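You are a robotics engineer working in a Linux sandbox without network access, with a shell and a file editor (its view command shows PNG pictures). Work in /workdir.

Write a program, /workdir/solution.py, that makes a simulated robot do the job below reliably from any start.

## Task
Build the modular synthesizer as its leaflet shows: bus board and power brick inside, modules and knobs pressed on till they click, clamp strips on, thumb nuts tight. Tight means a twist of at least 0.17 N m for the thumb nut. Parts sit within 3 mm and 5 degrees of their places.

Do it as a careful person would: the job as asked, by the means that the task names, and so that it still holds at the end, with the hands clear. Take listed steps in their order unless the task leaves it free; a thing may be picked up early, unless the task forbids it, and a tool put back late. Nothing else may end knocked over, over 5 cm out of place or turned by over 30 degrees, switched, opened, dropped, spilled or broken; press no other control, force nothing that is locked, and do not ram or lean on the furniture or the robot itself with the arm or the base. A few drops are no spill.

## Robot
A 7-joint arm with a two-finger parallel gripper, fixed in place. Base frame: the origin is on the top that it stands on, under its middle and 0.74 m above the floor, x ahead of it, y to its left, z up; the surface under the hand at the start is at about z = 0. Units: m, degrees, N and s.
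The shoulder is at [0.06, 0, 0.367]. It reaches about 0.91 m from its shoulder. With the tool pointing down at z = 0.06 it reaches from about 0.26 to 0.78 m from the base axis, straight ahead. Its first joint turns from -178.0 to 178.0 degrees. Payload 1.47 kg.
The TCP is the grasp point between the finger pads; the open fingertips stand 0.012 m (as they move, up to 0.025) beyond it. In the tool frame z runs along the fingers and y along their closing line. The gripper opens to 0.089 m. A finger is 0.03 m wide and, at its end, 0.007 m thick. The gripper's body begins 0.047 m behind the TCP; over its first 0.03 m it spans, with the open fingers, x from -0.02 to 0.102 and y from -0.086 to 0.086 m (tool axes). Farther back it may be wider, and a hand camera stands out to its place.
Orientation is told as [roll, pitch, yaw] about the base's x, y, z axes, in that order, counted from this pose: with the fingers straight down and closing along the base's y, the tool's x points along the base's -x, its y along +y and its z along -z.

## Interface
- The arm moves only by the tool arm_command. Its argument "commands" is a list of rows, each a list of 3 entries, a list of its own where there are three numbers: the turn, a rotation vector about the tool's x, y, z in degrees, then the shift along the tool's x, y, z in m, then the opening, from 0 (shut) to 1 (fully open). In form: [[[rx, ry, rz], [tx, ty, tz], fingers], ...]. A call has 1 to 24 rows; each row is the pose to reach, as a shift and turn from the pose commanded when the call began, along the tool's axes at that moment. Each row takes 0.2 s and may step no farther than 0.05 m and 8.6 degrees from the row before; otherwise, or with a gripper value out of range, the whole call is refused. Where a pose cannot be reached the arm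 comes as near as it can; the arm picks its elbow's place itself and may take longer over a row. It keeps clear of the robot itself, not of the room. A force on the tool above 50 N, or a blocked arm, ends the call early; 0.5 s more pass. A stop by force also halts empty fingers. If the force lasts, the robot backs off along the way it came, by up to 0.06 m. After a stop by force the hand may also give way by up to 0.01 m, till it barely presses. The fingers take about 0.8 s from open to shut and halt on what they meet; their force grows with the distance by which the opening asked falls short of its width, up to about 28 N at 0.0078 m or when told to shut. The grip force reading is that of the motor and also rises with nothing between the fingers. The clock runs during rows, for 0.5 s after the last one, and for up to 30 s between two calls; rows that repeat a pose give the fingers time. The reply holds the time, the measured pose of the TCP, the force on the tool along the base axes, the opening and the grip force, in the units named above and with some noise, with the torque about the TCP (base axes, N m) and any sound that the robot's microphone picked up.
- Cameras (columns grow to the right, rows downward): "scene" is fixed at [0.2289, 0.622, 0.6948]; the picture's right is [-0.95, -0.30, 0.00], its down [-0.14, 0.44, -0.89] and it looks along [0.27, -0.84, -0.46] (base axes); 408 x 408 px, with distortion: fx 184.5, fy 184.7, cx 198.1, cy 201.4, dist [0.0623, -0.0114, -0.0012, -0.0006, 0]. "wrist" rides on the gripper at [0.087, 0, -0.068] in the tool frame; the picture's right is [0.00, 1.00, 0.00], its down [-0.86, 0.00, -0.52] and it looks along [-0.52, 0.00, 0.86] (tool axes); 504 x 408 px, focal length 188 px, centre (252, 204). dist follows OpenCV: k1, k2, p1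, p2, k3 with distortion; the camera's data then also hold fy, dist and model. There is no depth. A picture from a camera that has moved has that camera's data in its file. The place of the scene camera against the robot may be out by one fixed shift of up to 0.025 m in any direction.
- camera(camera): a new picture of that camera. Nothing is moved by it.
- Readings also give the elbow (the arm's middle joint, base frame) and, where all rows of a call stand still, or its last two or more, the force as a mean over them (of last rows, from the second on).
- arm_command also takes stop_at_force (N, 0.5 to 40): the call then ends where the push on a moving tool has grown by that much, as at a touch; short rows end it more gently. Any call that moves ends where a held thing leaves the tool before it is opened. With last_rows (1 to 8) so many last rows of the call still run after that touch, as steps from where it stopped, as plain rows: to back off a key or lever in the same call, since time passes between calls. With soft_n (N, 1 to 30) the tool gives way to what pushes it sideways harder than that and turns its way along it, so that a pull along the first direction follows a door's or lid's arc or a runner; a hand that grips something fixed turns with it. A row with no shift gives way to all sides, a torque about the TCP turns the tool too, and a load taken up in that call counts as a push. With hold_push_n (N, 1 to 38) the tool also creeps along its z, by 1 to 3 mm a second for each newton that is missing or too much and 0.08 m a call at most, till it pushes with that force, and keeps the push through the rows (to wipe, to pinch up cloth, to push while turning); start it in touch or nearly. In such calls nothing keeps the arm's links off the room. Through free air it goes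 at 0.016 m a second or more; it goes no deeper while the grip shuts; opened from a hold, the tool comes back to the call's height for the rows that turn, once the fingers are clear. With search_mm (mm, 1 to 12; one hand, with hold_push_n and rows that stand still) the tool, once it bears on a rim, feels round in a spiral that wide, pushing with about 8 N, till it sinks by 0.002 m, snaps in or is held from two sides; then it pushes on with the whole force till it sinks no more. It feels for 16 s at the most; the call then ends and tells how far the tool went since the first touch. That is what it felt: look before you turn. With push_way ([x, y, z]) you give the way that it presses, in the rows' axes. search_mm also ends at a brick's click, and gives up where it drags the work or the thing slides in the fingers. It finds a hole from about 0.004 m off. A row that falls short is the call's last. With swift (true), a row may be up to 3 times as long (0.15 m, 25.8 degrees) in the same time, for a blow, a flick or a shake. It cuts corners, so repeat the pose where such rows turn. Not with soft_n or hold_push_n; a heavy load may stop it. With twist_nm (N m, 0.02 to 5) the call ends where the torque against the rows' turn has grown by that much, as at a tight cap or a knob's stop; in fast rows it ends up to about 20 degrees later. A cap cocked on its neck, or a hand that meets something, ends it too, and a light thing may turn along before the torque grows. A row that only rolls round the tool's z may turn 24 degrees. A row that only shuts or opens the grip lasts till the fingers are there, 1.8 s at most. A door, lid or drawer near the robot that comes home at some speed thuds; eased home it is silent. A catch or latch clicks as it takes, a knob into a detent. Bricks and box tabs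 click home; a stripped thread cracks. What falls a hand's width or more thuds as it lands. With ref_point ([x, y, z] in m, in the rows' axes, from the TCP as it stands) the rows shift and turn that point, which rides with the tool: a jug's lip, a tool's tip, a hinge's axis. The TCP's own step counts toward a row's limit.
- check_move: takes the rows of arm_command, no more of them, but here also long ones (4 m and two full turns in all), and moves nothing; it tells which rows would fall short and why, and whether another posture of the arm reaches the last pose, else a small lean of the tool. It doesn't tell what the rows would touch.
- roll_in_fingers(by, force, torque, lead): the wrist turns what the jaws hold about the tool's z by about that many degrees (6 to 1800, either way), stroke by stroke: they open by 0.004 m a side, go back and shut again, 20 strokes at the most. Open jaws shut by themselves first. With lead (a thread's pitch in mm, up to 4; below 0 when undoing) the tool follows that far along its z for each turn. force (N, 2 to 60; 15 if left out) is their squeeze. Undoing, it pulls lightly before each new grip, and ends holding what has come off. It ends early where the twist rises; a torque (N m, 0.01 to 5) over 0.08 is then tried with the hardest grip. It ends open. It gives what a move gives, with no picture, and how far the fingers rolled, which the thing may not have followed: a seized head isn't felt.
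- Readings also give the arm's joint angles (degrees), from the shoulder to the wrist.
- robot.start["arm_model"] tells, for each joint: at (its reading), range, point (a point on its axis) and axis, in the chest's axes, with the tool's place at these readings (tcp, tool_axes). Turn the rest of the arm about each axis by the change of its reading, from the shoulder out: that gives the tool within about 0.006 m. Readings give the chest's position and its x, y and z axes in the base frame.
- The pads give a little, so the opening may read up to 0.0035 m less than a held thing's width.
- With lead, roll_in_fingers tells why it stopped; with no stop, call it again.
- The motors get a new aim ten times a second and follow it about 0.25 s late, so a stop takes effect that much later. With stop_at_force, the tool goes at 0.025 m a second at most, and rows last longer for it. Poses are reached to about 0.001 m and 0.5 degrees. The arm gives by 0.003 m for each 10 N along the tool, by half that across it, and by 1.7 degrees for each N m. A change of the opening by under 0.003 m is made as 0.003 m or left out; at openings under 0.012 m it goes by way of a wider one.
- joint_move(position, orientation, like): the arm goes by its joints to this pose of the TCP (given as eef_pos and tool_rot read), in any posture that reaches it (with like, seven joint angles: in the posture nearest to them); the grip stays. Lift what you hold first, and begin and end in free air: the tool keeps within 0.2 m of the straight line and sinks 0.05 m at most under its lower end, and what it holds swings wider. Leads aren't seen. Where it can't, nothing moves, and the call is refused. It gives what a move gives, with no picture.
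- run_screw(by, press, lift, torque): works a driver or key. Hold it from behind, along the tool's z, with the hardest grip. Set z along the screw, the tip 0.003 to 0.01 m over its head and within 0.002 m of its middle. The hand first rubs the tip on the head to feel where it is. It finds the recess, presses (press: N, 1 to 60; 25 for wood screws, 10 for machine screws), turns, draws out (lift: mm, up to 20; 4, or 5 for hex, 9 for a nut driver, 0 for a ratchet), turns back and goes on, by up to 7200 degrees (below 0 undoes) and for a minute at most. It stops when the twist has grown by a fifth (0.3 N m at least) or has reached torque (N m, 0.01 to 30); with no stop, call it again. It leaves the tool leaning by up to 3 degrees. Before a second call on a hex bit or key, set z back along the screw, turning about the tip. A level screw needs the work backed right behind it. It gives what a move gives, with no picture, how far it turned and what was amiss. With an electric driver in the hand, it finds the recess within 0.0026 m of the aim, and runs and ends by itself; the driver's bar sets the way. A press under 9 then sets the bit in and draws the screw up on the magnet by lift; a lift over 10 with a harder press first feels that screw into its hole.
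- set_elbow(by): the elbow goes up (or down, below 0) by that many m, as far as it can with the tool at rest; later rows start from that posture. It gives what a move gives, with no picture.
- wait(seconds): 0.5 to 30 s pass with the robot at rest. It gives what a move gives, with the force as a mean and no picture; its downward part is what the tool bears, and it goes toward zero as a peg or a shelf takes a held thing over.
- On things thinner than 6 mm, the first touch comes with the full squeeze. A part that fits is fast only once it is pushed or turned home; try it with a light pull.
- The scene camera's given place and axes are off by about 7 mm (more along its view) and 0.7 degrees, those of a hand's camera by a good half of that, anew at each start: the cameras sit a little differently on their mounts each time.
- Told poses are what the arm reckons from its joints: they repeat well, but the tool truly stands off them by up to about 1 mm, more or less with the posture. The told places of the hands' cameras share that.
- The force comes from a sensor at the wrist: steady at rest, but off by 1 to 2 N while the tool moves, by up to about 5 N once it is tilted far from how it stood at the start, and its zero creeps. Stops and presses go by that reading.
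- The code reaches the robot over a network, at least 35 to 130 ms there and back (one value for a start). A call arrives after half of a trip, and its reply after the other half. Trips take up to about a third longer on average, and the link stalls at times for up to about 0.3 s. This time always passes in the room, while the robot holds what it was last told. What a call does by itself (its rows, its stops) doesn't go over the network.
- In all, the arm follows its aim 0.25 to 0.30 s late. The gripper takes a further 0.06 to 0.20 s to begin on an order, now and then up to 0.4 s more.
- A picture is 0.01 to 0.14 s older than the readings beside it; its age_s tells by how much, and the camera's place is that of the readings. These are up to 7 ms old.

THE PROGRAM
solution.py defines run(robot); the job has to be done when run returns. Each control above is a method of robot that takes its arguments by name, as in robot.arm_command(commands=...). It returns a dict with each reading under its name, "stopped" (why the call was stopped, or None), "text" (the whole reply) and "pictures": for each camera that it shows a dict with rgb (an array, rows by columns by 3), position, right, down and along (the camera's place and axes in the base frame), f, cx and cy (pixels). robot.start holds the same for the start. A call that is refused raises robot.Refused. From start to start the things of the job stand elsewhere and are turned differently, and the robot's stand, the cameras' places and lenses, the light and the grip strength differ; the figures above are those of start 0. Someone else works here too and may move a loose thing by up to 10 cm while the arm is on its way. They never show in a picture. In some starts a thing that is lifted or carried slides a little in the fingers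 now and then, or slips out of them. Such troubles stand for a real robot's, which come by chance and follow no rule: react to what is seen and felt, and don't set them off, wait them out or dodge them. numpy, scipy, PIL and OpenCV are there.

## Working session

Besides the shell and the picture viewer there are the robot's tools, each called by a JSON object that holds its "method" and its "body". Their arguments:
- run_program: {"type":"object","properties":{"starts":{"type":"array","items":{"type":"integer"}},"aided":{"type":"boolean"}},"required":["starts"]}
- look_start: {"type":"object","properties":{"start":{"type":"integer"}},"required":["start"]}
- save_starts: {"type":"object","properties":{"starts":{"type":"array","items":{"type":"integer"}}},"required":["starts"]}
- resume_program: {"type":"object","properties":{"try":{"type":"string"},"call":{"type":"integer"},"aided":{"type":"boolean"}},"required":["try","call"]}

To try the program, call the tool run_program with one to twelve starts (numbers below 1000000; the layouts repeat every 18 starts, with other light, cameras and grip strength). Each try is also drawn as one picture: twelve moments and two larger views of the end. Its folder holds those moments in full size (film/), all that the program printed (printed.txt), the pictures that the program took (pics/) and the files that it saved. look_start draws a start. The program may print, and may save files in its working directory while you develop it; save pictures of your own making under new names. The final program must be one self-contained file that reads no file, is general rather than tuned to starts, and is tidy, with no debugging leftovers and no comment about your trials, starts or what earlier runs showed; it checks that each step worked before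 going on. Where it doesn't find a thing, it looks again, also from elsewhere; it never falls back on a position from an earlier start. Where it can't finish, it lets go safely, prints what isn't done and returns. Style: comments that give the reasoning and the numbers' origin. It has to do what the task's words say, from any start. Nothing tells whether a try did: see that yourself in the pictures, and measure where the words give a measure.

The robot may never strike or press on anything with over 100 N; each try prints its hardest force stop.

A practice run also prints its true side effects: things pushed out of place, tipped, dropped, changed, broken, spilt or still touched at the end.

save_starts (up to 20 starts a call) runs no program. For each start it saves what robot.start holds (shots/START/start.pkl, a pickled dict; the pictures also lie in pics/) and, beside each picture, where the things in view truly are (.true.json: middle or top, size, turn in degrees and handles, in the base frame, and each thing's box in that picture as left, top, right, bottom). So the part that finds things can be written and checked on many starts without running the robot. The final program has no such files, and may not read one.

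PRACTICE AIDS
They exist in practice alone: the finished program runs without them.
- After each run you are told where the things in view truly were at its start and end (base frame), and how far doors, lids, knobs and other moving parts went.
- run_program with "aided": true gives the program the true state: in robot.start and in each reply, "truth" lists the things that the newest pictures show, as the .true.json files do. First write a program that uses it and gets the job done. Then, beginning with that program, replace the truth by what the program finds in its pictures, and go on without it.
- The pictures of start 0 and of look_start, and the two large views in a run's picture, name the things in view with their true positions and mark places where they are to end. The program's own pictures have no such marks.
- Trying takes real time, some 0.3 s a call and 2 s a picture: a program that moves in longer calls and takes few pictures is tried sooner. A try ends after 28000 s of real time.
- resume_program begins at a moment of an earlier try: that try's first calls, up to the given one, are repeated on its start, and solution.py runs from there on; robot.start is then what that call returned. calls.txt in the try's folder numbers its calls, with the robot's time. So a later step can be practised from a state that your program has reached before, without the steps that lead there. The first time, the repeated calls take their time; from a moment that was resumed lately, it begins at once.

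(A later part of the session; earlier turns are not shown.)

```bash
cd /workdir; cat dev/src/50_job.py
```

```text
# ----------------------------------------------------------------------------------------------
# The job
# ----------------------------------------------------------------------------------------------

STANDOFF = shift(z=-32)     # back along the tool from a grasp: the fingers are above any handle
LEANS = (0, 10, -10, 18, -18, 25, -25, 32, -32, 39, -39, 46, -46, 55, 67, 79, 90)
STEEP_LEANS = (50, 55, 45, 60, -30, -25, 0)     # to turn a fallen part; beyond -32 the camera meets the table
STEEPEST = 62               # at this lean the gripper's body is about to meet the table
RELEASE = 5.0               # how much wider than a part the jaws open to let it go
THREAD_PITCH = 1.0          # of the M6 studs
TWISTS = (0.24, 0.24, 0.22, 0.2)    # N m; the task asks for 0.17, and a weak grip slips not far above that
TRIES = 14                  # a part that lies on its head needs three even if all goes well

# A hold taken with a lean: the tool's pose in the part's frame, and the openings before and after.
Grasp = namedtuple("Grasp", "tool opening width poor")


def grasp_of(hold, lean, play):
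    """A leaning finger leads with one corner: that stays at the hold's depth, and it moves toward
    the middle of the handle as the lean grows."""
    slant = np.radians(lean)
    ahead = turn(z=hold.heading)[:3, 0] * np.cos(slant) * lean / 50
    tips = hold.spot + FINGER_HALF_WIDTH * (abs(np.sin(slant)) * UP + ahead)
    tool = shift(*tips) @ hand(hold.heading, lean) @ shift(z=-tip_reach(hold.width))
    return Grasp(tool, hold.width + play, hold.width, hold.poor)


def set_down(shape, tool, opening):
    """The lie and the pose in which a held thing is left on a table at the origin, so that it or a
    finger just touches. `tool` is told in the thing's frame. A fallen one is turned a step toward
    upright, if the hand can lean that far and leaves it only a short way to drop. A tumbled one is
    turned till the hand leans by 55 degrees; the last 35 it falls by itself."""
    lies, righting = shape.part.lies, shape.righting
    if shape.tilts:
        righting = turn(*max(tilt_of(tool @ DOWN) - 55, 0) * unit(np.cross(UP, tool[:3, 2])))
    for lie, T in [(lies[lies.index(shape) - 1], righting)] * (shape is not shape.part) + [(shape, np.eye(4))]:
        T = shift(*-apply(T, shape.height / 2 * UP)) @ T
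        T = shift(z=-min(lowest(T, shape.bulk), lowest(T @ tool, gripper_blocks(opening)))) @ T
        if lie is shape or lowest(T, shape.bulk) < 8 and tilt_of(T @ tool @ DOWN) < STEEPEST:
            return lie, T


class Builder:
    def __init__(self, robot):
        self.arm = Arm(robot)
        self.scene = Scene(self.arm)
        self.grasp = None       # the grasp on the arm's load
        self.vacated = []       # the parts that were taken up with a good hold, as they lay

    # -- planning

    def best_of(self, places, tool, opening, least, others=None):
        """Of the places for a part, the one where the hand at `tool` on it has the most room and
        the easiest wrist; None if it has less room than `least` or no reach at each of them."""
        arm, options = self.arm, []
        for place in places:
            T = place @ tool
            room = self.scene.room(T, gripper_blocks(opening), others)
            if room > least and tilt_of(T @ DOWN) < STEEPEST:
                hidden = self.scene.hidden(apply(place, 10 * UP), T @ STANDOFF)
                options.append((abs(arm.kin.roll(T)) / 45 - min(room, 5) + 6 * hidden, place))
        for _, place in sorted(options, key=lambda option: option[0]):
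            if arm.kin.reaches(place @ tool) and arm.kin.reaches(place @ tool @ STANDOFF):
                return place
        return None

    def grasps(self, shape, place, others, turning):
        """Ways to take a thing at this place, best first: its pose as taken, the grasp, and the
        room that is asked for the hand. If `turning`, only those fit to set it down less fallen."""
        def awkward(way):
            lean, hold = way
            return max(abs(lean), round(tilt_of(place @ hand(hold.heading, lean) @ DOWN)) - 5) + hold.poor

        ways = list(product(STEEP_LEANS, shape.holds)) if turning else sorted(product(LEANS, shape.holds), key=awkward)
        for (least, play), (lean, hold) in product(((1.5, 10), (0.3, 6)), ways):
            grasp = grasp_of(hold, lean, play)
            if shape.symmetry and clearance(grasp.tool, gripper_blocks(grasp.opening), np.eye(4), shape.bulk) < 0:
                continue
            if not turning or set_down(shape, grasp.tool, hold.width + RELEASE)[0] is not shape:
                origin = self.best_of([place @ spin for spin in shape.spins()], grasp.tool, grasp.opening, least, others)
                if origin is not None:
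                    yield origin, grasp, least

    def plans(self, thing, seat):
        """Ways to move the thing, best first: its pose as taken, the grasp, and the turn with
        which it goes into the seat. That is None where it has to be set down and taken anew."""
        shape, target = thing.shape, self.scene.seat_pose(seat)
        places = [target @ spin for spin in shape.spins() if shape is seat.shape]
        others = self.scene.besides(thing)
        makeshifts = []
        for turning in [True] * (shape is not seat.shape and not shape.tilts) + [False]:
            for origin, grasp, least in self.grasps(shape, thing.pose, others, turning):
                place = self.best_of(places * (not grasp.poor), grasp.tool, grasp.width + RELEASE, least, others)
                if place is None:
                    makeshifts.append((origin, grasp, None))
                else:
                    yield origin, grasp, inv(target) @ place
        yield from makeshifts

    def slides(self, thing):
        """Ways to slide a thing that leaves the fingers no room to where it does: the tool's pose
        with shut fingertips on the thing's top, and the shift. Where none is sure to help, those
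        come first that tend to roll it upright."""
        scene, shape, others = self.scene, thing.shape, self.scene.besides(thing)
        top = at_height(levelled(thing.pose @ shift(z=shape.height / 2)), -lowest(DOWN @ thing.pose, shape.bulk))
        touches = [top @ turn(z=yaw) @ shift(aside, 0, tip_reach(0)) @ hand(0)
                   for aside in (0, 6, -6, 12, -12) for yaw in range(0, 360, 15)]
        raised = shift(z=3) @ thing.pose
        tightest, makeshifts = min(scene.room(raised, shape.bulk, others) - 1, 0), []
        for heading in (0, 180, 90, 270, 45, 135, 225, 315):
            for distance in range(12, 61, 8):
                way = shift(*distance * (top @ turn(z=heading))[:3, 0])
                free = (T for T in touches if all(scene.room(end, gripper_blocks(0), others) > 1
                                                  and self.arm.kin.reaches(end) for end in (T, way @ T)))
                touch = next(free, None)
                if touch is None or scene.room(way @ raised, shape.bulk, others) < tightest:
                    break
                if any(least > 1 for _, _, least in islice(self.grasps(shape, way @ thing.pose, others, False), 1)):
                    yield touch, way
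                    break
                makeshifts.append((way[:3, 3] @ thing.pose[:3, 2] - distance / 10, touch, way))
        for _, touch, way in sorted(makeshifts, key=lambda makeshift: makeshift[0]):
            yield touch, way

    # -- taking and carrying

    def take(self, thing, origin, grasp):
        arm, scene, shape = self.arm, self.scene, thing.shape
        thing.pose = origin
        arm.opening = grasp.opening
        if not arm.travel(origin @ grasp.tool @ STANDOFF):
            raise Trouble(f"the hand did not get over the {shape.name}")
        # Close to the case the camera may be unable to see it once more.
        found = scene.hidden(thing.centre, arm.tool) > 0.3 or scene.confirm(thing, scene.snap()) and thing.shape is shape
        if not found or gap(thing.pose, origin)[0] > 8 or gap(thing.pose, origin)[1] > 12:
            raise Trouble(f"the {shape.name} is not where it was")
        goal = thing.pose @ grasp.tool
        arm.through([goal @ STANDOFF, goal @ shift(z=-18), goal, goal], (48, 48, 3, 3), stop_at_force=4)
        if gap(arm.tool, goal)[0] < 2.5:
            if arm.stopped:     # closing lengthens the fingers by up to 2 mm
                arm.through([arm.aim @ shift(z=-2)])
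            arm.grip(0)
        if abs(arm.width - grasp.width) > 2.5:
            arm.grip(grasp.opening)
            arm.through([arm.aim @ STANDOFF])
            scene.lose(thing)
            raise Trouble(f"the fingers did not get hold of the {shape.name}")
        # The jaws centre and square the part; how it stands between them is what was seen.
        seen = inv(arm.tool) @ thing.pose @ grasp.tool
        scene.loose.remove(thing)
        self.grasp, arm.load = grasp, Thing(shape, shift(seen[0, 3], 0, seen[2, 3]) @ inv(grasp.tool))
        arm.clicks = 0

    def slide(self, thing, touch, way):
        """The pads grip far better than the bench does, so a light push on its top takes a thing along."""
        arm = self.arm
        arm.opening = 0
        if arm.travel(touch @ STANDOFF) and arm.lower(touch, 12, 15):
            arm.send([arm.aim] * 3, hold_push_n=4)
            arm.through([way @ arm.aim], 3, hold_push_n=4)
            thing.pose = way @ thing.pose
        arm.through([arm.aim @ STANDOFF])
        self.scene.lose(thing)

    def is_fast(self):
        """Tries the load with a light pull: the arm gives by 3 mm at 10 N, and no part weighs 3 N."""
        arm = self.arm
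        arm.through([shift(z=3) @ arm.aim] * 3)
        fast = arm.force[2] < -4.5
        arm.through([shift(z=-3) @ arm.aim])
        return fast

    def check_load(self, before):
        """Notices a load that has left the fingers since the tool was at `before`. The stop comes
        late, so the load is to be looked for some 50 mm back along the way."""
        arm, load = self.arm, self.arm.load
        if arm.width < self.grasp.width - 3:
            arm.load = None
            back = (before - arm.tool)[:2, 3]
            below = shift(*unit(back) * min(norm(back), 50)) @ levelled(arm.tool @ load.pose)
            self.scene.lose(Thing(load.shape.part, at_height(below, self.scene.floor_under(below[:3, 3]))))
            raise Trouble(f"the {load.shape.name} slipped out of the fingers")

    def measure_load(self, view):
        """Finds how the load now stands in the fingers. One picture does not tell a shift along the
        line of sight, so the load is taken to have slid straight down, and a long one to have swung."""
        arm, load = self.arm, self.arm.load
        T = arm.tool @ load.pose
        pivot = levelled(inv(load.pose) @ shift(z=tip_reach(arm.width) - 5) @ DOWN)
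        options = [(fit([view], load.shape, T, (0.5, 0.2, 0.3, 0.2, 0.5, 0.3), 2, pivot), 0.06)]
        slips = ((2, 0.7, 0.03), (2, 8, 0)) if load.shape.radius > 50 else ((0.5, 0.5, 0.03),)
        for sunk, (aside, swing, bonus) in product((0, 4, 8), slips):
            slack = (aside, 0.3, 3, 0.3, swing, 0.5)
            options.append((fit([view], load.shape, shift(z=-sunk) @ T, slack, 4, pivot), bonus))
        # The less a fit assumes, the likelier it is.
        T = max(options, key=lambda option: view.support(load.shape, option[0]) + option[1])[0]
        load.pose = inv(arm.tool) @ T
        return view.behind([(T, load.shape.bulk)])

    def carry(self, place):
        """Carries the load over this place. True if it got there."""
        arm, before = self.arm, self.arm.tool
        arrived = arm.travel(arm.overhead(place @ inv(arm.load.pose)))
        if not arrived:     # empty jaws need a moment to shut
            arm.send([arm.aim] * 4)
        self.check_load(before)
        return arrived

    def aim_at(self, seat, spin):
        """Carries the load over the seat and measures both there. Gives the tool's pose for the seat."""
        arm, scene = self.arm, self.scene
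        for _ in range(6):
            if self.carry(scene.seat_pose(seat, seat.proud) @ spin) and scene.track_case(self.measure_load(scene.snap())):
                goal = scene.seat_pose(seat, seat.proud) @ spin @ inv(arm.load.pose)
                if gap(goal, arm.tool)[1] < 3:
                    return goal
        raise Trouble(f"the {seat.shape.name} could not be brought over its seat")

    def let_go(self):
        """Opens and backs off. Gives the thing as it was left."""
        arm = self.arm
        thing = Thing(arm.load.shape, arm.tool @ arm.load.pose)
        arm.grip(self.grasp.width + RELEASE)
        arm.load = None
        self.scene.lose(thing)
        arm.through([arm.aim @ STANDOFF] * 2)
        return thing

    def put(self, seat, spin):
        """Sets the load into the seat. It is in if it comes to rest well down its guides. A nut or
        knob that stops early bears on the end of its stud or shaft, and is felt onto it. A nut has
        so short a way down its stud that the height alone does not tell, so it is always felt."""
        arm = self.arm
        for attempt in range(4):
            goal = self.aim_at(seat, spin)
            touched = arm.lower(goal, seat.guided + 9, 6)
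            early = arm.tool[2, 3] - goal[2, 3]
            doubtful = seat.shape is NUT or early > 1.5 and (attempt or seat.shape is KNOB)
            if touched and doubtful and early < seat.guided + 5:
                arm.send([arm.aim] * 4, hold_push_n=8, search_mm=4, push_way=(-UP @ arm.aim[:3, :3]).tolist())
            self.check_load(goal)
            if touched and arm.tool[2, 3] - goal[2, 3] < min(seat.guided / 2, 4):
                return self.let_go()
        raise Trouble(f"the {seat.shape.name} does not go into its seat")

    def bare_places(self):
        """Poses for the load on bare spots round the case where it can also be taken up again. A plain
        top is under 0.08 rough, the lines of the mat are under 0.14, and things are mostly over 0.25.
        Where the load or its like was taken from is nearly as good as a plain top."""
        arm, scene, shape = self.arm, self.scene, self.arm.load.shape
        tool, opening = inv(arm.load.pose), self.grasp.width + RELEASE
        lie, left = set_down(shape, tool, opening)
        turns = [turn(z=yaw) for yaw in range(0, 360, 90 if shape.radius > 30 else 45)]
        spots = [grounded(scene.bench @ shift(x, y)) for x in range(-260, 301, 40) for y in range(-200, 241, 40)]
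        # The hand leans most freely in the middle of the arm's reach.
        spots.sort(key=lambda T: abs(arm.kin.polar(T)[0] - 470) + gap(T, arm.tool)[0])

        def plain(least, most):
            return ([spot @ way for way in turns if least <= scene.roughness(spot @ way, lie) < most] for spot in spots)

        former = ([T @ way for way in turns[::2]] for part, T in self.vacated
                  if part is shape.part and scene.room(shift(z=3) @ T, part.bulk) > 0)
        for group in chain(plain(0, 0.08), former, plain(0.08, 0.14), plain(0.14, 0.25)):
            places = [shift(z=0.5) @ T @ left for T in group if any(self.grasps(lie, T, None, lie is not lie.part))]
            place = self.best_of(places, tool, opening, 0)
            if place is not None:
                yield place

    def park(self):
        """Sets the load down where it can be taken anew. An early touch shows that a spot is taken,
        unless it comes as early at the next spot: then the load hangs lower than was thought."""
        arm, expected = self.arm, 0
        for place in islice(self.bare_places(), 4):
            goal = place @ inv(arm.load.pose)
            if self.carry(place):
                arm.lower(goal, 15 + 25 * (arm.load.shape is not arm.load.shape.part), 5)
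                self.check_load(goal)
                early = arm.tool[2, 3] - goal[2, 3]
                if early < 7 or abs(early - expected) < 3:
                    return self.let_go()
                expected = early
        raise Trouble("there is no free spot")

    # -- taking a part home

    def upright_over(self, place, tool, opening):
        places = [levelled(place) @ turn(z=yaw) for yaw in range(0, 360, 15)]
        place = self.best_of(places, tool, opening, -np.inf)
        if place is None:       # the reach is judged with a margin, so the arm may get there all the same
            place = min(places, key=lambda T: abs(self.arm.kin.roll(T @ tool)))
        return place @ tool

    def press(self, seat):
        """Pushes on the part's top with shut fingertips, harder and harder till it clicks; held by
        its sides it would slip first."""
        arm, scene = self.arm, self.scene
        if arm.clicks:      # it has gone home already
            return
        top = scene.seat_pose(seat, seat.proud + seat.shape.height)
        goal = self.upright_over(top, shift(z=tip_reach(0)) @ hand(0), 0)
        if gap(at_height(goal, arm.aim[2, 3]), arm.aim)[0] < 3 and tilt_of(arm.aim @ DOWN) < 1.5:
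            goal = shift(*goal[:3, 3]) @ pose(levelled(arm.aim @ DOWN)[:3, :3]) @ DOWN
        else:
            arm.travel(shift(z=15) @ goal)
        arm.grip(0)
        if not arm.lower(goal, 5, 4) or arm.tool[2, 3] > goal[2, 3] + 3:
            arm.through([shift(z=25) @ arm.aim])
            raise Trouble(f"the {seat.shape.name} does not stand at the height of its seat")
        for force in (15, 23, 30, 38):
            if not arm.clicks:
                arm.send([arm.aim] * 7, hold_push_n=force)
        for _ in range(3):      # each mm adds 3.3 N, and push fits take up to 45 N
            if not arm.clicks and not arm.stopped:
                arm.send([shift(z=-1) @ arm.aim] * 3)
        arm.through([shift(z=40) @ arm.aim])
        if not arm.clicks:
            raise Trouble(f"the {seat.shape.name} did not click")

    def straddle(self, seat, grasp):
        """Brings the open, upright hand down round a nut on its stud."""
        arm, scene = self.arm, self.scene
        arm.opening = grasp.opening
        for _ in range(3):
            goal = self.upright_over(scene.seat_pose(seat), grasp.tool, grasp.opening)
            on_case = inv(scene.case.pose) @ goal
            if arm.travel(goal @ STANDOFF) and scene.track_case(scene.snap()):
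                goal = scene.case.pose @ on_case
                if arm.through([goal @ STANDOFF, goal, goal], stop_at_force=4):
                    return
                arm.through([arm.aim @ STANDOFF])
        raise Trouble("the fingers did not get down to the nut")

    def tighten(self, seat):
        """Spins the nut down its six turns of thread, half a turn at a time, and twists it tight.
        Plain rows keep to the stud's axis more closely than roll_in_fingers, which is therefore left
        only the last twist. With its tips 6 mm over the strip the hand holds the nut's head all the way."""
        arm, scene = self.arm, self.scene
        grasp = grasp_of(Hold((0, 0, 6), 0, 24), 0, 8)
        for twist in TWISTS:
            self.straddle(seat, grasp)
            arm.roll(-88, grasp.opening)
            for _ in range(14):
                if not (arm.roll(176, 0, twist_nm=0.1) and arm.roll(-176, grasp.opening)):
                    break
            reply = arm.call("roll_in_fingers", by=540, torque=twist, lead=THREAD_PITCH)
            arm.grip(grasp.opening)
            arm.through([arm.aim @ STANDOFF] * 2)
            if "torque" in str(reply["stopped"]):
                break
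        else:
            raise Trouble("the nut does not come tight")
        if not scene.sits(seat, scene.snap()):
            raise Trouble("the nut is tight but not down on the strip")

    # -- the whole

    def bring(self, seat, choice):
        """Gets a part into the seat, by another plan for each choice. Gives the thing as it was
        left there, or None if it first had to be moved to where it can be taken to suit the seat."""
        arm, scene = self.arm, self.scene
        place = scene.seat_pose(seat)
        thing = scene.locate(seat.shape, place[:3, 3])
        plans = list(islice(self.plans(thing, seat), choice + 1))
        if not plans:
            slides = list(islice(self.slides(thing), choice + 1))
            if not slides:
                raise Trouble(f"there is no way to take the {seat.shape.name}")
            self.slide(thing, *slides[-1])
            return None
        origin, grasp, spin = plans[-1]
        self.take(thing, origin, grasp)
        seated = any(gap(thing.pose, scene.seat_pose(other))[0] < other.proud + 5 for other in SEATS if other.shape is thing.shape)
        if seat.finish and seated and self.is_fast():
            left = self.let_go()
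            if gap(thing.pose, place)[0] > seat.proud + 5:
                left.view = thing.view
                scene.visits += [left.centre] * TRIES
                raise Trouble(f"the {seat.shape.name} that was taken is fast in another seat")
            arm.clicks += 1
            return left
        if spin is None:
            self.park()
            return None
        if tilt_of(thing.pose) < 1 and thing.pose[2, 3] < REST_HEIGHT + 3:
            self.vacated.append((thing.shape, levelled(thing.pose)))
        left = self.put(seat, spin)
        if not scene.sits(seat, scene.snap(), seat.proud):
            raise Trouble(f"the {seat.shape.name} is not seen in its seat")
        return left

    def finish(self, seat, thing):
        scene = self.scene
        scene.loose.remove(thing)       # the hand is to go for it, not to keep clear of it
        try:
            if seat.finish:
                getattr(self, seat.finish)(seat)
        except Trouble:
            scene.lose(thing)
            raise
        scene.set_built(scene.built + [seat])

    def install(self, seat):
        """Fills one seat. After any trouble it starts over from what the camera shows."""
        troubles = 0
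        for _ in range(TRIES):
            try:
                if self.arm.load:
                    self.park()
                thing = self.bring(seat, troubles // 2)
                if thing:
                    self.finish(seat, thing)
                    return
            except Trouble as trouble:
                troubles += 1
                print(f"Once more: {trouble}.")
        raise Trouble(f"the {seat.shape.name} could not be fitted")

    def review(self, seats):
        """Looks the case over, and counts as loose again what is no longer in its seat."""
        scene = self.scene
        view = scene.look(scene.case.centre, 190, yaw_of(scene.case.pose))
        for seat in seats:
            if seat in scene.built and not scene.sits(seat, view):
                scene.set_built([other for other in scene.built if other is not seat])
                scene.lose(Thing(seat.shape, scene.seat_pose(seat)))

    def build(self):
        scene = self.scene
        scene.find_case()
        scene.survey(list(dict.fromkeys(seat.shape for seat in SEATS)), NEAR_BY)
        for step in STEPS:
            for _ in range(3):
                for seat in step:
                    if seat not in scene.built:
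                        self.install(seat)
                self.review(step)
                if all(seat in scene.built for seat in step):
                    break
            else:
                raise Trouble("a part does not stay in its seat")

    def retire(self):
        """Sets down what is still held and takes the hand clear."""
        arm = self.arm
        if arm.load:
            with suppress(Trouble):
                self.park()
        if arm.load:
            arm.lower(shift(z=-lowest(arm.aim @ arm.load.pose, arm.load.shape.bulk)) @ arm.aim, TRAVEL_HEIGHT, 4)
            self.let_go()
        arm.through([arm.overhead(arm.aim, 2 * TRAVEL_HEIGHT)])


def run(robot):
    builder = Builder(robot)
    for action in (builder.build, builder.retire):
        try:
            action()
        except Trouble as trouble:
            print(f"Stopped: {trouble}.")
    left = [seat.shape.name for seat in SEATS if seat not in builder.scene.built]
    print("Not fitted: " + ", ".join(left) if left else "The synthesizer is built.")
```

```bash
cd /workdir; cat dev/src/45_scene.py; cat dev/src/40_parts.py
```

```text
# ----------------------------------------------------------------------------------------------
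# What is where, and the looking that keeps this up to date
# ----------------------------------------------------------------------------------------------

# Where loose things are looked for: places in the case's frame and the distance to look from.
# First beside the case and before it, then all round, then all round from closer by.
NEAR_BY = ((-290, -50, 300), (0, -220, 300), (290, -50, 300))
ALL_ROUND = NEAR_BY + tuple((x, y, 300) for x, y in ((0, 0), (250, 150), (0, 150), (-250, 150), (-250, -220), (250, -220)))
CLOSE_BY = tuple(product((70, 220, 370, -70, -220, -370), (-200, -20, 160), (200,)))
SEEMING = range(-18, 19, 6)     # heights at which the table may seem to be before the camera is calibrated


class Thing:
    """A shape at a pose, with the view that last showed it there and that view's support."""

    def __init__(self, shape, place, view=None, score=1.0):
        self.shape, self.pose, self.view, self.score = shape, place, view, score
        self.lies = [shape]     # the lies that later pictures may show it in

    @property
    def centre(self):
        return apply(self.pose, self.shape.top * UP)

    @property
    def credit(self):
        """Its support, less a little for a fallen lie, which is the rarer case."""
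        return self.score - 0.03 * (self.shape is not self.shape.part)

    @property
    def trust(self):
        """Its support, less what its lie draws more easily from chance likenesses."""
        return self.score - (self.shape.proof - self.shape.part.proof)

    def excludes(self, other):
        """Whether this sighting and another cannot both be true: they are at one place, or would be
        if this one's distance is misjudged. Large parts of two kinds may lie on each other."""
        a, b = self.shape, other.shape
        if a.part is not b.part and not (a.barrels or b.barrels):
            return False
        ray = self.view.pose[:3, 3] - self.centre
        level = shift(*(other.centre - self.centre)[2] * ray / ray[2]) @ self.pose
        return overlap(a, self.pose, b, other.pose) or a.part is b.part and overlap(a, level, b, other.pose)


class Scene:
    def __init__(self, arm):
        self.arm = arm
        self.camera = Camera()
        self.mount = None       # the camera in the tool frame
        self.bench = None       # the case's pose as first seen
        self.case = None
        self.built = []         # the seats that are filled
        self.loose = []
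        self.upset = set()      # the parts of which one may have fallen over
        self.visits = []        # the places to which the hand has gone for a part
        self.trays = {}
        self.overviews = []

    def seat_pose(self, seat, proud=0.0):
        return self.case.pose @ shift(*seat.place) @ shift(z=proud)

    def set_built(self, seats):
        self.built = seats
        self.case.shape = CASE.joined([(seat.shape, np.array(seat.place, float)) for seat in seats])

    def besides(self, thing):
        return [other for other in self.loose if other is not thing]

    def room(self, T, blocks, loose=None):
        """The room between blocks at the pose T and everything known, or only some loose things."""
        near = [thing for thing in [self.case, *self.trays.values(), *(self.loose if loose is None else loose)]
                if thing.trust > LIKELY - 0.05 and norm((thing.pose - T)[:2, 3]) < 1.5 * thing.shape.radius + 200]
        return min([clearance(T, blocks, np.eye(4), FIXTURES), clearance(T, blocks, self.bench, LEAFLETS)]
                   + [clearance(T, blocks, thing.pose, thing.shape.bulk) for thing in near])

    def floor_under(self, point):
        """The height of the table, a tray's floor or the case at this point."""
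        tops = [0.0]
        for thing in [self.case, *self.trays.values()]:
            place = apply(inv(thing.pose), point)[:2]
            tops += [high[2] for low, high in thing.shape.blocks if (low[:2] < place).all() and (place < high[:2]).all()]
        return max(tops)

    def is_possible(self, shape, T, view, doubt):
        """Whether a loose thing can be at T, if its height is in doubt by so much. It cannot be in
        the table or the case, nor in line with its built like, nor float higher than on the rest."""
        underside = apply(T, np.array(list(product((-0.6, 0, 0.6), (-0.6, 0, 0.6), (0,)))) * shape.bulk.max((0, 1)))
        eye = view.pose[:3, 3]
        sight = unit(apply(T, shape.top * UP) - eye)
        built = [self.seat_pose(seat, seat.shape.top)[:3, 3] for seat in self.built if seat.shape is shape.part]
        others = [thing for thing in self.loose if thing.shape.part is not shape.part]
        return (all(spot[2] > self.floor_under(spot) - doubt for spot in underside)
                and clearance(T, shape.bulk, self.case.pose, np.array(self.case.shape.blocks)) > -doubt - 2
                and all(norm(np.cross(place - eye, sight)) > 9 for place in built)
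                and self.room(shift(z=-doubt - (15 if shape.barrels else 25)) @ T, shape.bulk, others) < 0)

    def screen(self):
        """The case as cover in a view; a little smaller, lest it hide the foot of what stands on it."""
        return self.case.pose, [block + [[1, 1, 0], [-1, -1, -3]] for block in self.case.shape.blocks]

    def hidden(self, target, tool):
        """The share of the 20 mm round a target that the case hides from the camera at this pose."""
        frame, blocks = self.screen()
        spots = target + 10 * np.array([(0, 0, 0), (1, 0, 0), (-1, 0, 0), (0, 1, 0), (0, -1, 0)])
        return blocked((inv(frame) @ tool @ self.mount)[:3, 3], apply(inv(frame), spots), blocks).mean()

    def snap(self):
        arm = self.arm
        view = View(arm.robot.camera(camera="wrist")["pictures"]["wrist"], self.camera, arm.tool, arm.width)
        self.mount = inv(arm.tool) @ view.pose
        return view

    def look(self, target, distance, along=None, unlike=None, aslant=False):
        """Takes a picture of the target from about this distance, if possible with the direction
        `along` across the picture, which is its wider way, from another side than `unlike`, and
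        if `aslant` from 35 degrees or more off the vertical."""
        arm, options = self.arm, []
        bearing = arm.kin.polar(shift(*target))[1]
        for offset, outward, farther in product(range(-165, 166, 15), range(-45, 46, 15), (1, 1.3)):
            T = turn(z=bearing) @ turn(y=-outward) @ hand(offset)
            # 18 degrees above the camera's axis the target is well clear of the fingers.
            sight = (T @ self.mount)[:3, :3] @ unit(np.array([0, -0.33, 1]))
            T[:3, 3] = target - farther * distance * sight - (T @ self.mount)[:3, 3]
            cost = (abs(outward) / 20 + 8 * (1 + sight[2]) + 5 * farther + abs(offset) / 100
                    + abs(arm.kin.roll(T) - arm.joints[6]) / 200 + 20 * self.hidden(target, T))
            if aslant:
                cost += 30 * max(0, -sight[2] - np.cos(np.radians(35)))
            if along is not None:
                cost += 2 * abs(np.cos(np.radians(bearing + offset - along)))
            if unlike:
                cost += 20 * max(0, 0.35 - norm(sight - unit(target - unlike.pose[:3, 3])))
            options.append((cost, T))
        for _, T in sorted(options, key=lambda option: option[0]):
            if self.room(T, gripper_blocks(arm.opening)) > 20 and arm.kin.reaches(T):
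                arm.travel(T)
                return self.snap()
        raise Trouble("there is no place to look from")

    # -- the case

    def find_case(self):
        """Pans over the bench from 330 mm up, which is above the standing leaflets."""
        for bearing in (-40, -5, -75, 30, 65, -40):
            self.arm.swing(turn(z=bearing) @ shift(400, 0, 330) @ hand(0, 20))
            found = detect(self.snap(), CASE, apply(turn(z=bearing), (450, 0, 0)), 280, 3, SEEMING[::3])
            if found and found[0][1] > LIKELY:
                with suppress(Trouble):
                    self.bench = self.calibrate(grounded(found[0][0]))
                    self.case = Thing(CASE, self.bench)
                    return
                self.arm.travel(self.arm.overhead(self.arm.aim, 300))
        raise Trouble("the case is not to be seen")

    def calibrate(self, case):
        """The camera sits several mm off its told place. With the wrist turned five ways over
        the case, only the right correction lets all pictures show the case at one place."""
        arm = self.arm
        bearing = arm.kin.polar(case)[1]
        corners = np.array(list(product((-100, 100), (-70, 70), (50,))))
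        views, seen = [], []
        self.camera.error = np.eye(4)
        for out, z, offset, lean in ((0, 170, -110, 0), (-40, 140, -20, 20), (50, 120, 0, 0), (0, 170, 70, 0),
                                     (0, 120, 150, 0)):
            arm.travel(shift(*case[:2, 3], z) @ turn(z=bearing) @ shift(out) @ hand(offset, lean))
            view = self.snap()
            tries = [min((T, T @ turn(z=180)), key=lambda way: gap(way, case)[1])
                     for level in SEEMING for T in sightings(view, CASE, case[:3, 3], 50, level, 1)]
            T = max((fit([view], CASE, T, (10, 10, 10, 2, 2, 3), 5) for T in tries),
                    key=lambda found: view.support(CASE, found), default=case)
            if view.support(CASE, T) > LIKELY:
                views.append(view)
                seen.append(apply(inv(view.pose) @ T, corners))
        if len(views) < 4:
            raise Trouble("the case is not where it was")

        def misses(x):
            told = [apply(inv(view.told @ nudge(x[6:])) @ case @ nudge(x[:6]), corners) for view in views]
            return np.r_[np.ravel(told) - np.ravel(seen), 10 * x[2:5]]      # the case stands on the table

        x = least_squares(misses, np.zeros(12), loss="soft_l1").x
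        self.camera.error = nudge(x[6:])
        case = settle(views, CASE, case @ nudge(x[:6]))[0]
        for reach in (4, 2):
            case = fit(views, CASE, grounded(case), (9, 9, 0.05, 0.05, 0.05, 3), reach, camera=self.camera)
        if np.median([view.support(CASE, case) for view in views]) < LIKELY:    # at some postures the arm is 1 mm off
            raise Trouble("the pictures of the case do not agree")
        return case

    def track_case(self, view):
        """Measures the case in this view, so that it shares the arm's small errors at this posture.
        If it has been moved it is found again, and False is returned."""
        case = self.case
        T = fit([view], case.shape, grounded(case.pose), (5, 5, 1.5, 0.2, 0.2, 2), 4)
        if view.support(case.shape, T) > 0.55:      # with only its long edges matched it gets about half
            case.pose = T
            return True
        for distance in (300, 380):
            view = self.look(case.centre, distance, yaw_of(case.pose))
            for T, _ in detect(view, case.shape, case.centre, distance - 150, 3)[:1]:
                case.pose = grounded(min((T, T @ turn(z=180)), key=lambda way: gap(way, case.pose)[1]))
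                return False
        raise Trouble("the case is not to be seen")

    def sits(self, seat, view, proud=0.0):
        """Whether the part is seen in its seat, well within the task's 3 mm and 5 degrees: in this
        view, or else from one of two other sides."""
        shape = seat.shape
        for again in range(3):
            if again:
                view = self.look(self.seat_pose(seat, shape.top)[:3, 3], max(150, 1.4 * shape.radius), unlike=view)
            hidden = [(self.seat_pose(seat, proud), shape.bulk)] * (seat not in self.built)
            if self.track_case(view.behind(hidden)):
                place = self.seat_pose(seat, proud)
                T = fit([view], shape, place, (3, 3, 0.7, 0.5, 0.5, 3 if shape.symmetry else 0.01), 3)
                distance, angle = gap(T, place)
                if view.support(shape, T) > SEEN and distance < 2.5 and angle < 3:
                    return True
        return False

    # -- the loose things

    def visited(self, thing):
        return sum(norm((place - thing.centre)[:2]) < 15 for place in self.visits)

    def merit(self, thing):
        """The trust in a sighting, which sinks with each visit in vain."""
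        return thing.trust - 0.04 * self.visited(thing)

    def bar(self, part):
        """The merit of the last sighting that is needed to fill all open seats of this part."""
        merits = [self.merit(thing) for thing in self.loose if thing.shape.part is part and thing.view]
        count = sum(seat.shape is part and seat not in self.built for seat in SEATS)
        return sorted(merits + [0] * count)[-count] if count else 1

    def lose(self, thing):
        """Notes that a thing has left the hand, and that no picture has shown it since."""
        thing.view = None
        if thing not in self.loose:
            self.loose.append(thing)

    def forget_moved(self, view, centre, radius):
        """Drops the things round the centre that this view shows to be gone. Gives their kinds."""
        gone = [thing for thing in self.loose
                if thing.view and thing.view.image is not view.image and norm((thing.centre - centre)[:2]) < radius
                and view.shows(thing.shape.samples[:, 0], thing.pose).all()
                and settle([view], thing.shape, thing.pose)[1] < SEEN < thing.trust - 0.2]
        self.loose = [thing for thing in self.loose if thing not in gone]
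        return {thing.shape.part for thing in gone}

    def note(self, view, part, centre, radius, over_case):
        """Adds the parts of this kind that the view shows. Of two rival sightings the likelier stays,
        and a part that was seen upright and has not been touched since is still upright."""
        lies = part.lies if part in self.upset else [part]
        levels = part.levels + ((52.0,) if part.barrels else (28.0, 50.0)) * int(over_case)
        view = view.behind([self.screen()])
        if part in self.upset:      # a falling part may have knocked another aside and lie in its place
            for other in self.forget_moved(view, centre, radius) - {part}:
                self.upset.add(other)
                self.note(view, other, centre, radius, over_case)
        for shape in lies:
            for T, score in detect(view, shape, centre, radius, 9 if part.barrels else 6 if part is STRIP else 3, levels):
                thing = Thing(shape, T, view, score)
                rivals = [other for other in self.loose if thing.excludes(other)]
                thing.lies = [part] if any(rival.lies == [part] for rival in rivals) else lies
                likelier = all(thing.credit + 0.1 * (rival.shape.part is part and rival.view is not view) > rival.credit
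                               for rival in rivals)
                if likelier and shape in thing.lies and self.is_possible(shape, T, view, 12):
< truncated lines 270-308 >
            return False
        # One picture tells the direction of a small thing far better than its distance.
        ray = thing.view.pose[:3, 3] - thing.centre
        view = view.behind([self.screen()])
        views, options = [thing.view, view], []
        for shape in thing.lies:
            start = thing.pose if shape is thing.shape else levelled(thing.pose)
            for rise in (0, 8, -8, 16, -16, 26):
                T, score = settle(views, shape, shift(*rise * ray / ray[2]) @ start, 5)
                mean = np.mean([each.support(shape, T) for each in views])
                level = shape.tilts and tilt_of(T) < 10     # that is not tumbled, but upright
                if score > SEEN and mean > shape.proof and not level and self.is_possible(shape, T, view, 5):
                    options.append(Thing(shape, T, view, mean))
                    if score > SURE:
                        break
        if options:
            best = max(options, key=lambda option: option.credit)
            thing.shape, thing.view, thing.score = best.shape, view, best.score
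            thing.pose = self.rested(best.shape, best.pose, view)
        return bool(options)

    def locate(self, part, near):
        """A loose part of this kind that two pictures have just shown. One that is at the seat or was
        lost comes first, and one close by is preferred, as these may be in the way."""
        def rank(thing):
            distance = norm((thing.centre - near)[:2])
            return (distance > 20 or self.visited(thing) > 4, thing.view is not None,
                    -self.merit(thing) - 0.3 * (distance < 70))

        searches = [ALL_ROUND, CLOSE_BY]
        for attempt in range(16):
            thing = min((thing for thing in self.loose if thing.shape.part is part), key=rank, default=None)
            # A fresh search does more good than a long chase after weak sightings.
            if searches and (thing is None or self.merit(thing) < SURE and attempt + self.visited(thing) > 3):
                self.survey([part], searches.pop(0))
                self.upset.add(part)
                continue
            if thing is None:
                break
            if thing.view:
                self.visits.append(thing.centre)
            else:
                self.upset.add(part)
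            along = yaw_of(thing.pose) + 90 * (np.abs(part.bulk[..., 1]).max() == part.radius)
            fresh = thing.view and norm(thing.view.pose[:3, 3] - thing.centre) < 250
            view = None
            with suppress(Trouble):
                # From straight above, a nut on its head is much like an upright one.
                view = self.look(thing.centre, max(150, 1.4 * part.radius) + 90 * (thing.view is None),
                                 along if part.radius > 30 else None, thing.view if fresh else None, len(thing.lies) > 2)
            if view and self.confirm(thing, view):
                return thing
            self.loose.remove(thing)
            self.visits += [thing.centre] * bool(thing.view)     # a sighting that fails counts twice
            if view:
                self.note(view, part, thing.centre, 160, norm((self.case.pose - thing.pose)[:2, 3]) < 300)
        raise Trouble(f"no {part.name} is to be found")

    def roughness(self, T, shape):
        """How far from plain the top round a thing at T is in a survey picture. It is 1 where
        something known lies near, where no picture shows it, and where it is too dark for a knob."""
        margin = np.array([[-25, -25, 1], [25, 25, 0]])
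        if self.room(T, np.array([shape.bulk.min((0, 1)), shape.bulk.max((0, 1))])[None] + margin) > 0.5:
            for view in sorted(reversed(self.overviews), key=lambda view: norm((view.pose - T)[:2, 3]) // 50)[:3]:
                image, seen, _ = view.plan(T, shape.bulk[:, 1, :2].max(0) + 25, 3.0)
                if seen.all() and (shape.part is not KNOB or image.mean() > 90):
                    fine, coarse = (cv2.GaussianBlur(image, (0, 0), sigma) for sigma in (1, 3))
                    return (norm(fine - coarse) / (norm(coarse) + 25)).max()
        return 1.0


# ----------------------------------------------------------------------------------------------
# The kit. Sizes were measured in the hand camera's pictures, heights of seats by touch.
# ----------------------------------------------------------------------------------------------

# A way to take a part: the lowest spot for the middle of the fingertips, the side that the
# camera is on (the jaws close across that), the part's width there, and for a poor hold how many
# degrees of extra lean it is worth to avoid it. A poor hold only serves to set the part down elsewhere.
Hold = namedtuple("Hold", "spot heading width poor", defaults=[0])

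PITCH = 40.64                       # 8 units of the Eurorack grid: the width of a module's slot
STUD_X, STUD_Y = 122.0, 58.0
SHAFT_Y = 33.0
REST_HEIGHT = 18.0                  # of the ribs on which the strips and the bus board are laid out


def case_shape():
    """The case; x runs along it, and y from the brick's bay toward the bus board's pins."""
    shape = Shape("case", 50, 360)
    shape.levels = (0.0,)
    shape.blocks.append(box(103, 56, (0, 9)))
    for side in (-1, 1):
        cheek = (side * 102.8, side * 139.6)
        shape.rectangle(cheek, 72.2, 50)
        shape.blocks += [box(cheek, 72.2, (0, 50)), box(103, (side * 56, side * 72.5), (0, 48)),
                         box(103, (side * 65.2, side * 72.5), (0, 50))]
        for y, z, inward, key in ((56, 48, 1, BRIGHTER), (65.2, 50, 1, BRIGHTER), (72.5, 50, -1, ANY)):
            shape.edge((-100, side * y, z), (100, side * y, z), (0, side * inward, 0), key, spacing=6)
        shape.edge((side * 102.4, -52, 9.5), (side * 102.4, 52, 9.5), (-side, 0, 0), spacing=6)
        shape.ring(side * 61, 26, 12, 6.7, GOLDEN)
        shape.solids.append(box(3, 3, (9, 22)) + (side * 61, 26, 0))
        shape.solids += [box(1.5, (51, 56) * np.array(side), (9, 46)) + (k * PITCH / 2, 0, 0) for k in (-3, -1, 1, 3)]
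        for y in (-STUD_Y, STUD_Y):
            shape.ring(side * STUD_X, y, 68, 2.3, count=8)
            shape.solids.append(box(3, 3, (50, 68)) + (side * STUD_X, y, 0))
    shape.rectangle(28.5, (-47.6, -4.6), 14, BRIGHTER)
    shape.rectangle(25.6, (-44.7, -7.5), 14, DARKER)
    shape.solids.append(box(28.5, (-47.6, -4.6), (9, 14)))
    shape.mark((-27, 27), range(-40, -10, 4), 14, (5, 0, 0))
    return shape


def tray_shape(x, y):
    shape = Shape("tray", 12, 180)
    shape.levels = (0.0,)
    shape.blocks.append(box(x, y, (0, 4)))
    for side in (-1, 1):    # the corners are rounded, so the rim's edges stop short of them
        for inset, key in ((0, DARKER), (5.5, BRIGHTER)):
            a, b = side * (x - inset), side * (y - inset)
            shape.edge((a, 12 - y, 12), (a, y - 12, 12), (-side, 0, 0), key, spacing=6)
            shape.edge((12 - x, b, 12), (x - 12, b, 12), (0, -side, 0), key, spacing=6)
        shape.solids += [box((side * x, side * (x - 5)), y, (0, 12.5)), box(x, (side * y, side * (y - 5)), (0, 12.5))]
    return shape


def bus_shape():
    shape = Shape("bus board", 2, 180)
    shape.levels = (REST_HEIGHT, 6.0)      # on its rest, or half off it
    shape.guesses = [turn(x=angle) for angle in (-40, -20, 20, 40)]
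    shape.cuboid(92.3, 20, (0, 2), GREENER)
    for x in PITCH * np.arange(-2, 3):
        shape.cuboid((x - 5, x + 5), 11.3, (2, 12.5), BLACK_ON_GREEN)
        shape.rectangle((x - 2.1, x + 2.1), 10, 12.8, GOLD_ON_BLACK)
    for x in (-61, 61):
        shape.ring(x, 0, 2, 3.4, count=8)
    shape.paint("green", (-71, -51, -27, -14, 14, 27, 51, 71), (-12, 0, 12), 2)
    shape.holds = [Hold((x, 0, 4.5), 90, 10) for x in (0, -PITCH, PITCH)]      # by a header
    return shape


def brick_shape():
    shape = Shape("power brick", 18, 180)
    shape.rectangle(24.4, 17.4, 18.2, BRIGHTER, spacing=3)
    for x, side in product(range(-18, 19, 6), (-1, 1)):      # its seven vents
        shape.edge((x + 0.9 * side, -12, 18.2), (x + 0.9 * side, 12, 18.2), (-side, 0, 0), DARKER, spacing=6)
    shape.solids.append(box(25, 18, (0, 18)))
    shape.paint("grey", (-21, 21), (-15, 0, 15), 18.2)
    shape.holds = [Hold((0, 0, 8.5), 90, 50), Hold((0, 0, 8.5), 0, 36)]        # above the bay's fence
    for aside in (0, 14, -14, 24, -24):     # where it lies hemmed in: by its top edge or a corner
        shape.holds += [Hold((0, aside, 13), 90, 50, 20 + abs(aside)), Hold((aside, 0, 13), 0, 36, 20 + abs(aside))]
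    return shape


def module_shape(name, colour, shafts):
    """A module; its name is printed on the side that goes to the case's front, at y below zero."""
    shape = Shape(f"{name} module", 22, 360)
    shape.rectangle(20, 64.3, 22.2)
    shape.cuboid(4.7, 10.2, (22, 44), DARKER, 3)
    shape.blocks += [box(20, 64.3, (20, 22)), box(16, 54.4, (0, 20))]
    shape.solids += [box(3, (y - 3, y + 3), (22, 37)) for y in shafts]
    # The word at the back is under 13 mm long; the name is 22 mm long with one shaft, 32 with two.
    letters = np.arange(7.5, 10.6 if len(shafts) == 1 else 15.1, 0.75)
    shape.mark(np.r_[-letters, letters], (-17.5, -16.5, -15.5), 22.2, (0, 4.5, 0))
    if len(shafts) == 1:    # four jacks take the second shaft's place
        shape.mark((-12, -9, -6, 6, 9, 12), (-28, -41), 23, (0, 6.5, 0))
    shape.paint(colour, (-14, 14), (-56, -48, 24, 34, 44, 56), 22.2)
    shape.holds = [Hold((0, 0, 27), heading, width) for heading, width in ((90, 10), (-90, 10), (0, 22), (180, 22))]

    # It may lean on something, lie on its side (79 degrees) or on its handle (125), and then shows its body.
    tumbled = Shape(shape.name, 22, 360)
    tumbled.cuboid(20, 64.3, (20, 22.2), ANY)
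    tumbled.cuboid(16, 54.4, (0, 20), ANY)
    tumbled.cuboid(4.7, 10.2, (22, 44), DARKER, 3)
    tumbled.solids, tumbled.marks, tumbled.paints = shape.solids, shape.marks, shape.paints
    tumbled.tilts = [turn(y=side * roll) for roll in (30, 55, 79, 125) for side in (-1, 1)] + [turn(x=20), turn(x=-20)]
    # Where the handle lies against something, only a corner of it can be pinched.
    tumbled.holds = shape.holds + [Hold((x, 0, 27), heading, 22, 2 * abs(x)) for x in (-8, 8, -16, 16) for heading in (0, 180)]
    shape.may_lie_as(tumbled)
    return shape


def strip_shape():
    shape = Shape("clamp strip", 8, 180)
    shape.levels = (REST_HEIGHT, 2.0)
    shape.proof = LIKELY        # rails, rims and the mat's lines all look somewhat like it
    shape.rectangle(134, 7.9, 8.1)
    for x in (-STUD_X, STUD_X):
        shape.ring(x, 0, 8.1, 3.9, DARKER)
    shape.blocks.append(box(134, 8, (0, 8)))
    shape.paint("grey", range(-110, 111, 20), (0,), 8.1)
    # Half a slot off its middle the fingers pass between two shafts, and the camera sees one hole.
    shape.holds = [Hold((PITCH / 2, 0, 2), 0, 16), Hold((PITCH / 2, 0, 2), 180, 16)]
    shape.holds += [Hold((x, 0, 2), heading, 16, x) for x in (80, 110, 128) for heading in (0, 180)]

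    on_edge = Shape(shape.name, 16, 180)
    on_edge.cuboid(134, 4, (0, 16), ANY)
    on_edge.rectangle(134, 4, 16.1)
    on_edge.paint("grey", range(-110, 111, 20), (0,), 16.1)
    on_edge.holds = [Hold((x, 0, 5), heading, 8, x) for x in (0, 80, 110, 128) for heading in (0, 180)]
    shape.may_lie_as(on_edge, turn(x=45))       # from 27 degrees on it falls flat by itself
    return shape


def add_falls(shape, radius, depth):
    """A round part may lie on its side, with its top toward +x, or on its head. A quarter turn in
    the hand brings it one lie nearer to upright. On its side it is taken at the top's end, so that
    the fingers reach only a few mm below it once it stands. Next to a wall it is taken with the
    fingers' edge, since they are wider than it is."""
    by_edge = [Hold((x, 0, 3.5), 0, 2 * radius, 30) for x in (8, -8)]
    shape.holds += by_edge
    side = shape.laid(turn(y=90), radius, 360)
    side.guesses = [turn(z=angle) for angle in range(45, 360, 45)]
    side.holds = [Hold((6, 0, 2.5), heading, 2 * radius) for heading in (180, 0)]
    side.holds += [Hold((x, 0, 3.5), heading, 2 * radius, 30) for x in (12, -8) for heading in (180, 0)]
    side.holds += [Hold((0, y, 3.5), heading, shape.height, 40) for y in (0, 8, -8) for heading in (90, -90)]
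    shape.may_lie_as(side, turn(y=-80))
    head = shape.laid(turn(y=180), depth, 0)
    head.holds = [Hold((0, 0, 2.5), heading, 2 * radius) for heading in (180, 0)] + by_edge
    shape.may_lie_as(head, turn(y=-87))


def nut_shape():
    """A knurled head, 9 mm high, on a narrow boss."""
    shape = Shape("thumb nut", 14, 0)
    shape.barrel(12.1, 5.3, 14.2, GOLDEN)
    shape.barrel(7, 0, 5.3, ANY)
    for z, face in ((14.2, UP), (0, -UP)):
        shape.ring(0, 0, z, 3, DARKER, face, count=14)
    shape.paint("brass", (-7, -4, 4, 7), (-6, 6), 10)
    shape.holds = [Hold((0, 0, 3.5), 0, 24)]
    add_falls(shape, 12, 10)
    return shape


def knob_shape():
    shape = Shape("knob", 17, 0)
    shape.barrel(9.9, 0, 16.5, DARKER)
    shape.ring(0, 0, 17.3, 7.5, BRIGHTER, count=24)
    shape.ring(0, 0, 0, 3.2, ANY, -UP, count=8)
    shape.solids.append(box(7.5, 7.5, (16.5, 17)))
    shape.paint("black", (-3, 3), (-3, 3), 12)
    shape.holds = [Hold((0, 0, 4.5), 0, 20)]
    add_falls(shape, 10, 17)
    return shape


CASE, BUS, BRICK, STRIP, NUT, KNOB = case_shape(), bus_shape(), brick_shape(), strip_shape(), nut_shape(), knob_shape()
TRAYS = (tray_shape(120.5, 148.5), tray_shape(105.5, 93.5))
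# The modules from left to right, as the leaflet shows them: name, colour and the shafts' places.
RACK = (("red", "red", (-SHAFT_Y, SHAFT_Y)), ("blue", "blue", (SHAFT_Y,)), ("yellow", "yellow", (-SHAFT_Y, SHAFT_Y)),
        ("green", "green", (SHAFT_Y,)), ("white", "grey", (SHAFT_Y,)))

# A part's place in the case; by how much it stands above that when only set down; how far it slides
# down its pins, fence, ribs, stud or shaft to get there; and what takes it home.
Seat = namedtuple("Seat", "shape place proud guided finish")

# The leaflet's steps. It has the knobs last, and they would leave the fingers no room at the strips.
STEPS = (
    [Seat(BUS, (0, 26, 13), 0, 9, None), Seat(BRICK, (0, -26, 8), 0, 6, None)],
    [Seat(module_shape(*module), ((k - 2) * PITCH, 0, 28), 0.9, 17, "press") for k, module in enumerate(RACK)],
    [Seat(STRIP, (0, y, 50), 0, 18, None) for y in (STUD_Y, -STUD_Y)],
    [Seat(NUT, (x * STUD_X, y * STUD_Y, 58), 5.3, 4.7, "tighten") for x, y in ((-1, 1), (1, -1), (1, 1), (-1, -1))],
    [Seat(KNOB, ((k - 2) * PITCH, y, 52), 1.0, 12, "press") for k, module in enumerate(RACK) for y in module[2]],
)
SEATS = [seat for step in STEPS for seat in step]

FIXTURES = np.array([box(2000, 2000, (-50, 0)), *STAND])        # the table and the robot
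# The leaflets stand behind the mat; the hand keeps out of that part of the bench, told in the case's frame.
LEAFLETS = np.array([box(900, (335, 700), (0, 300))])
```

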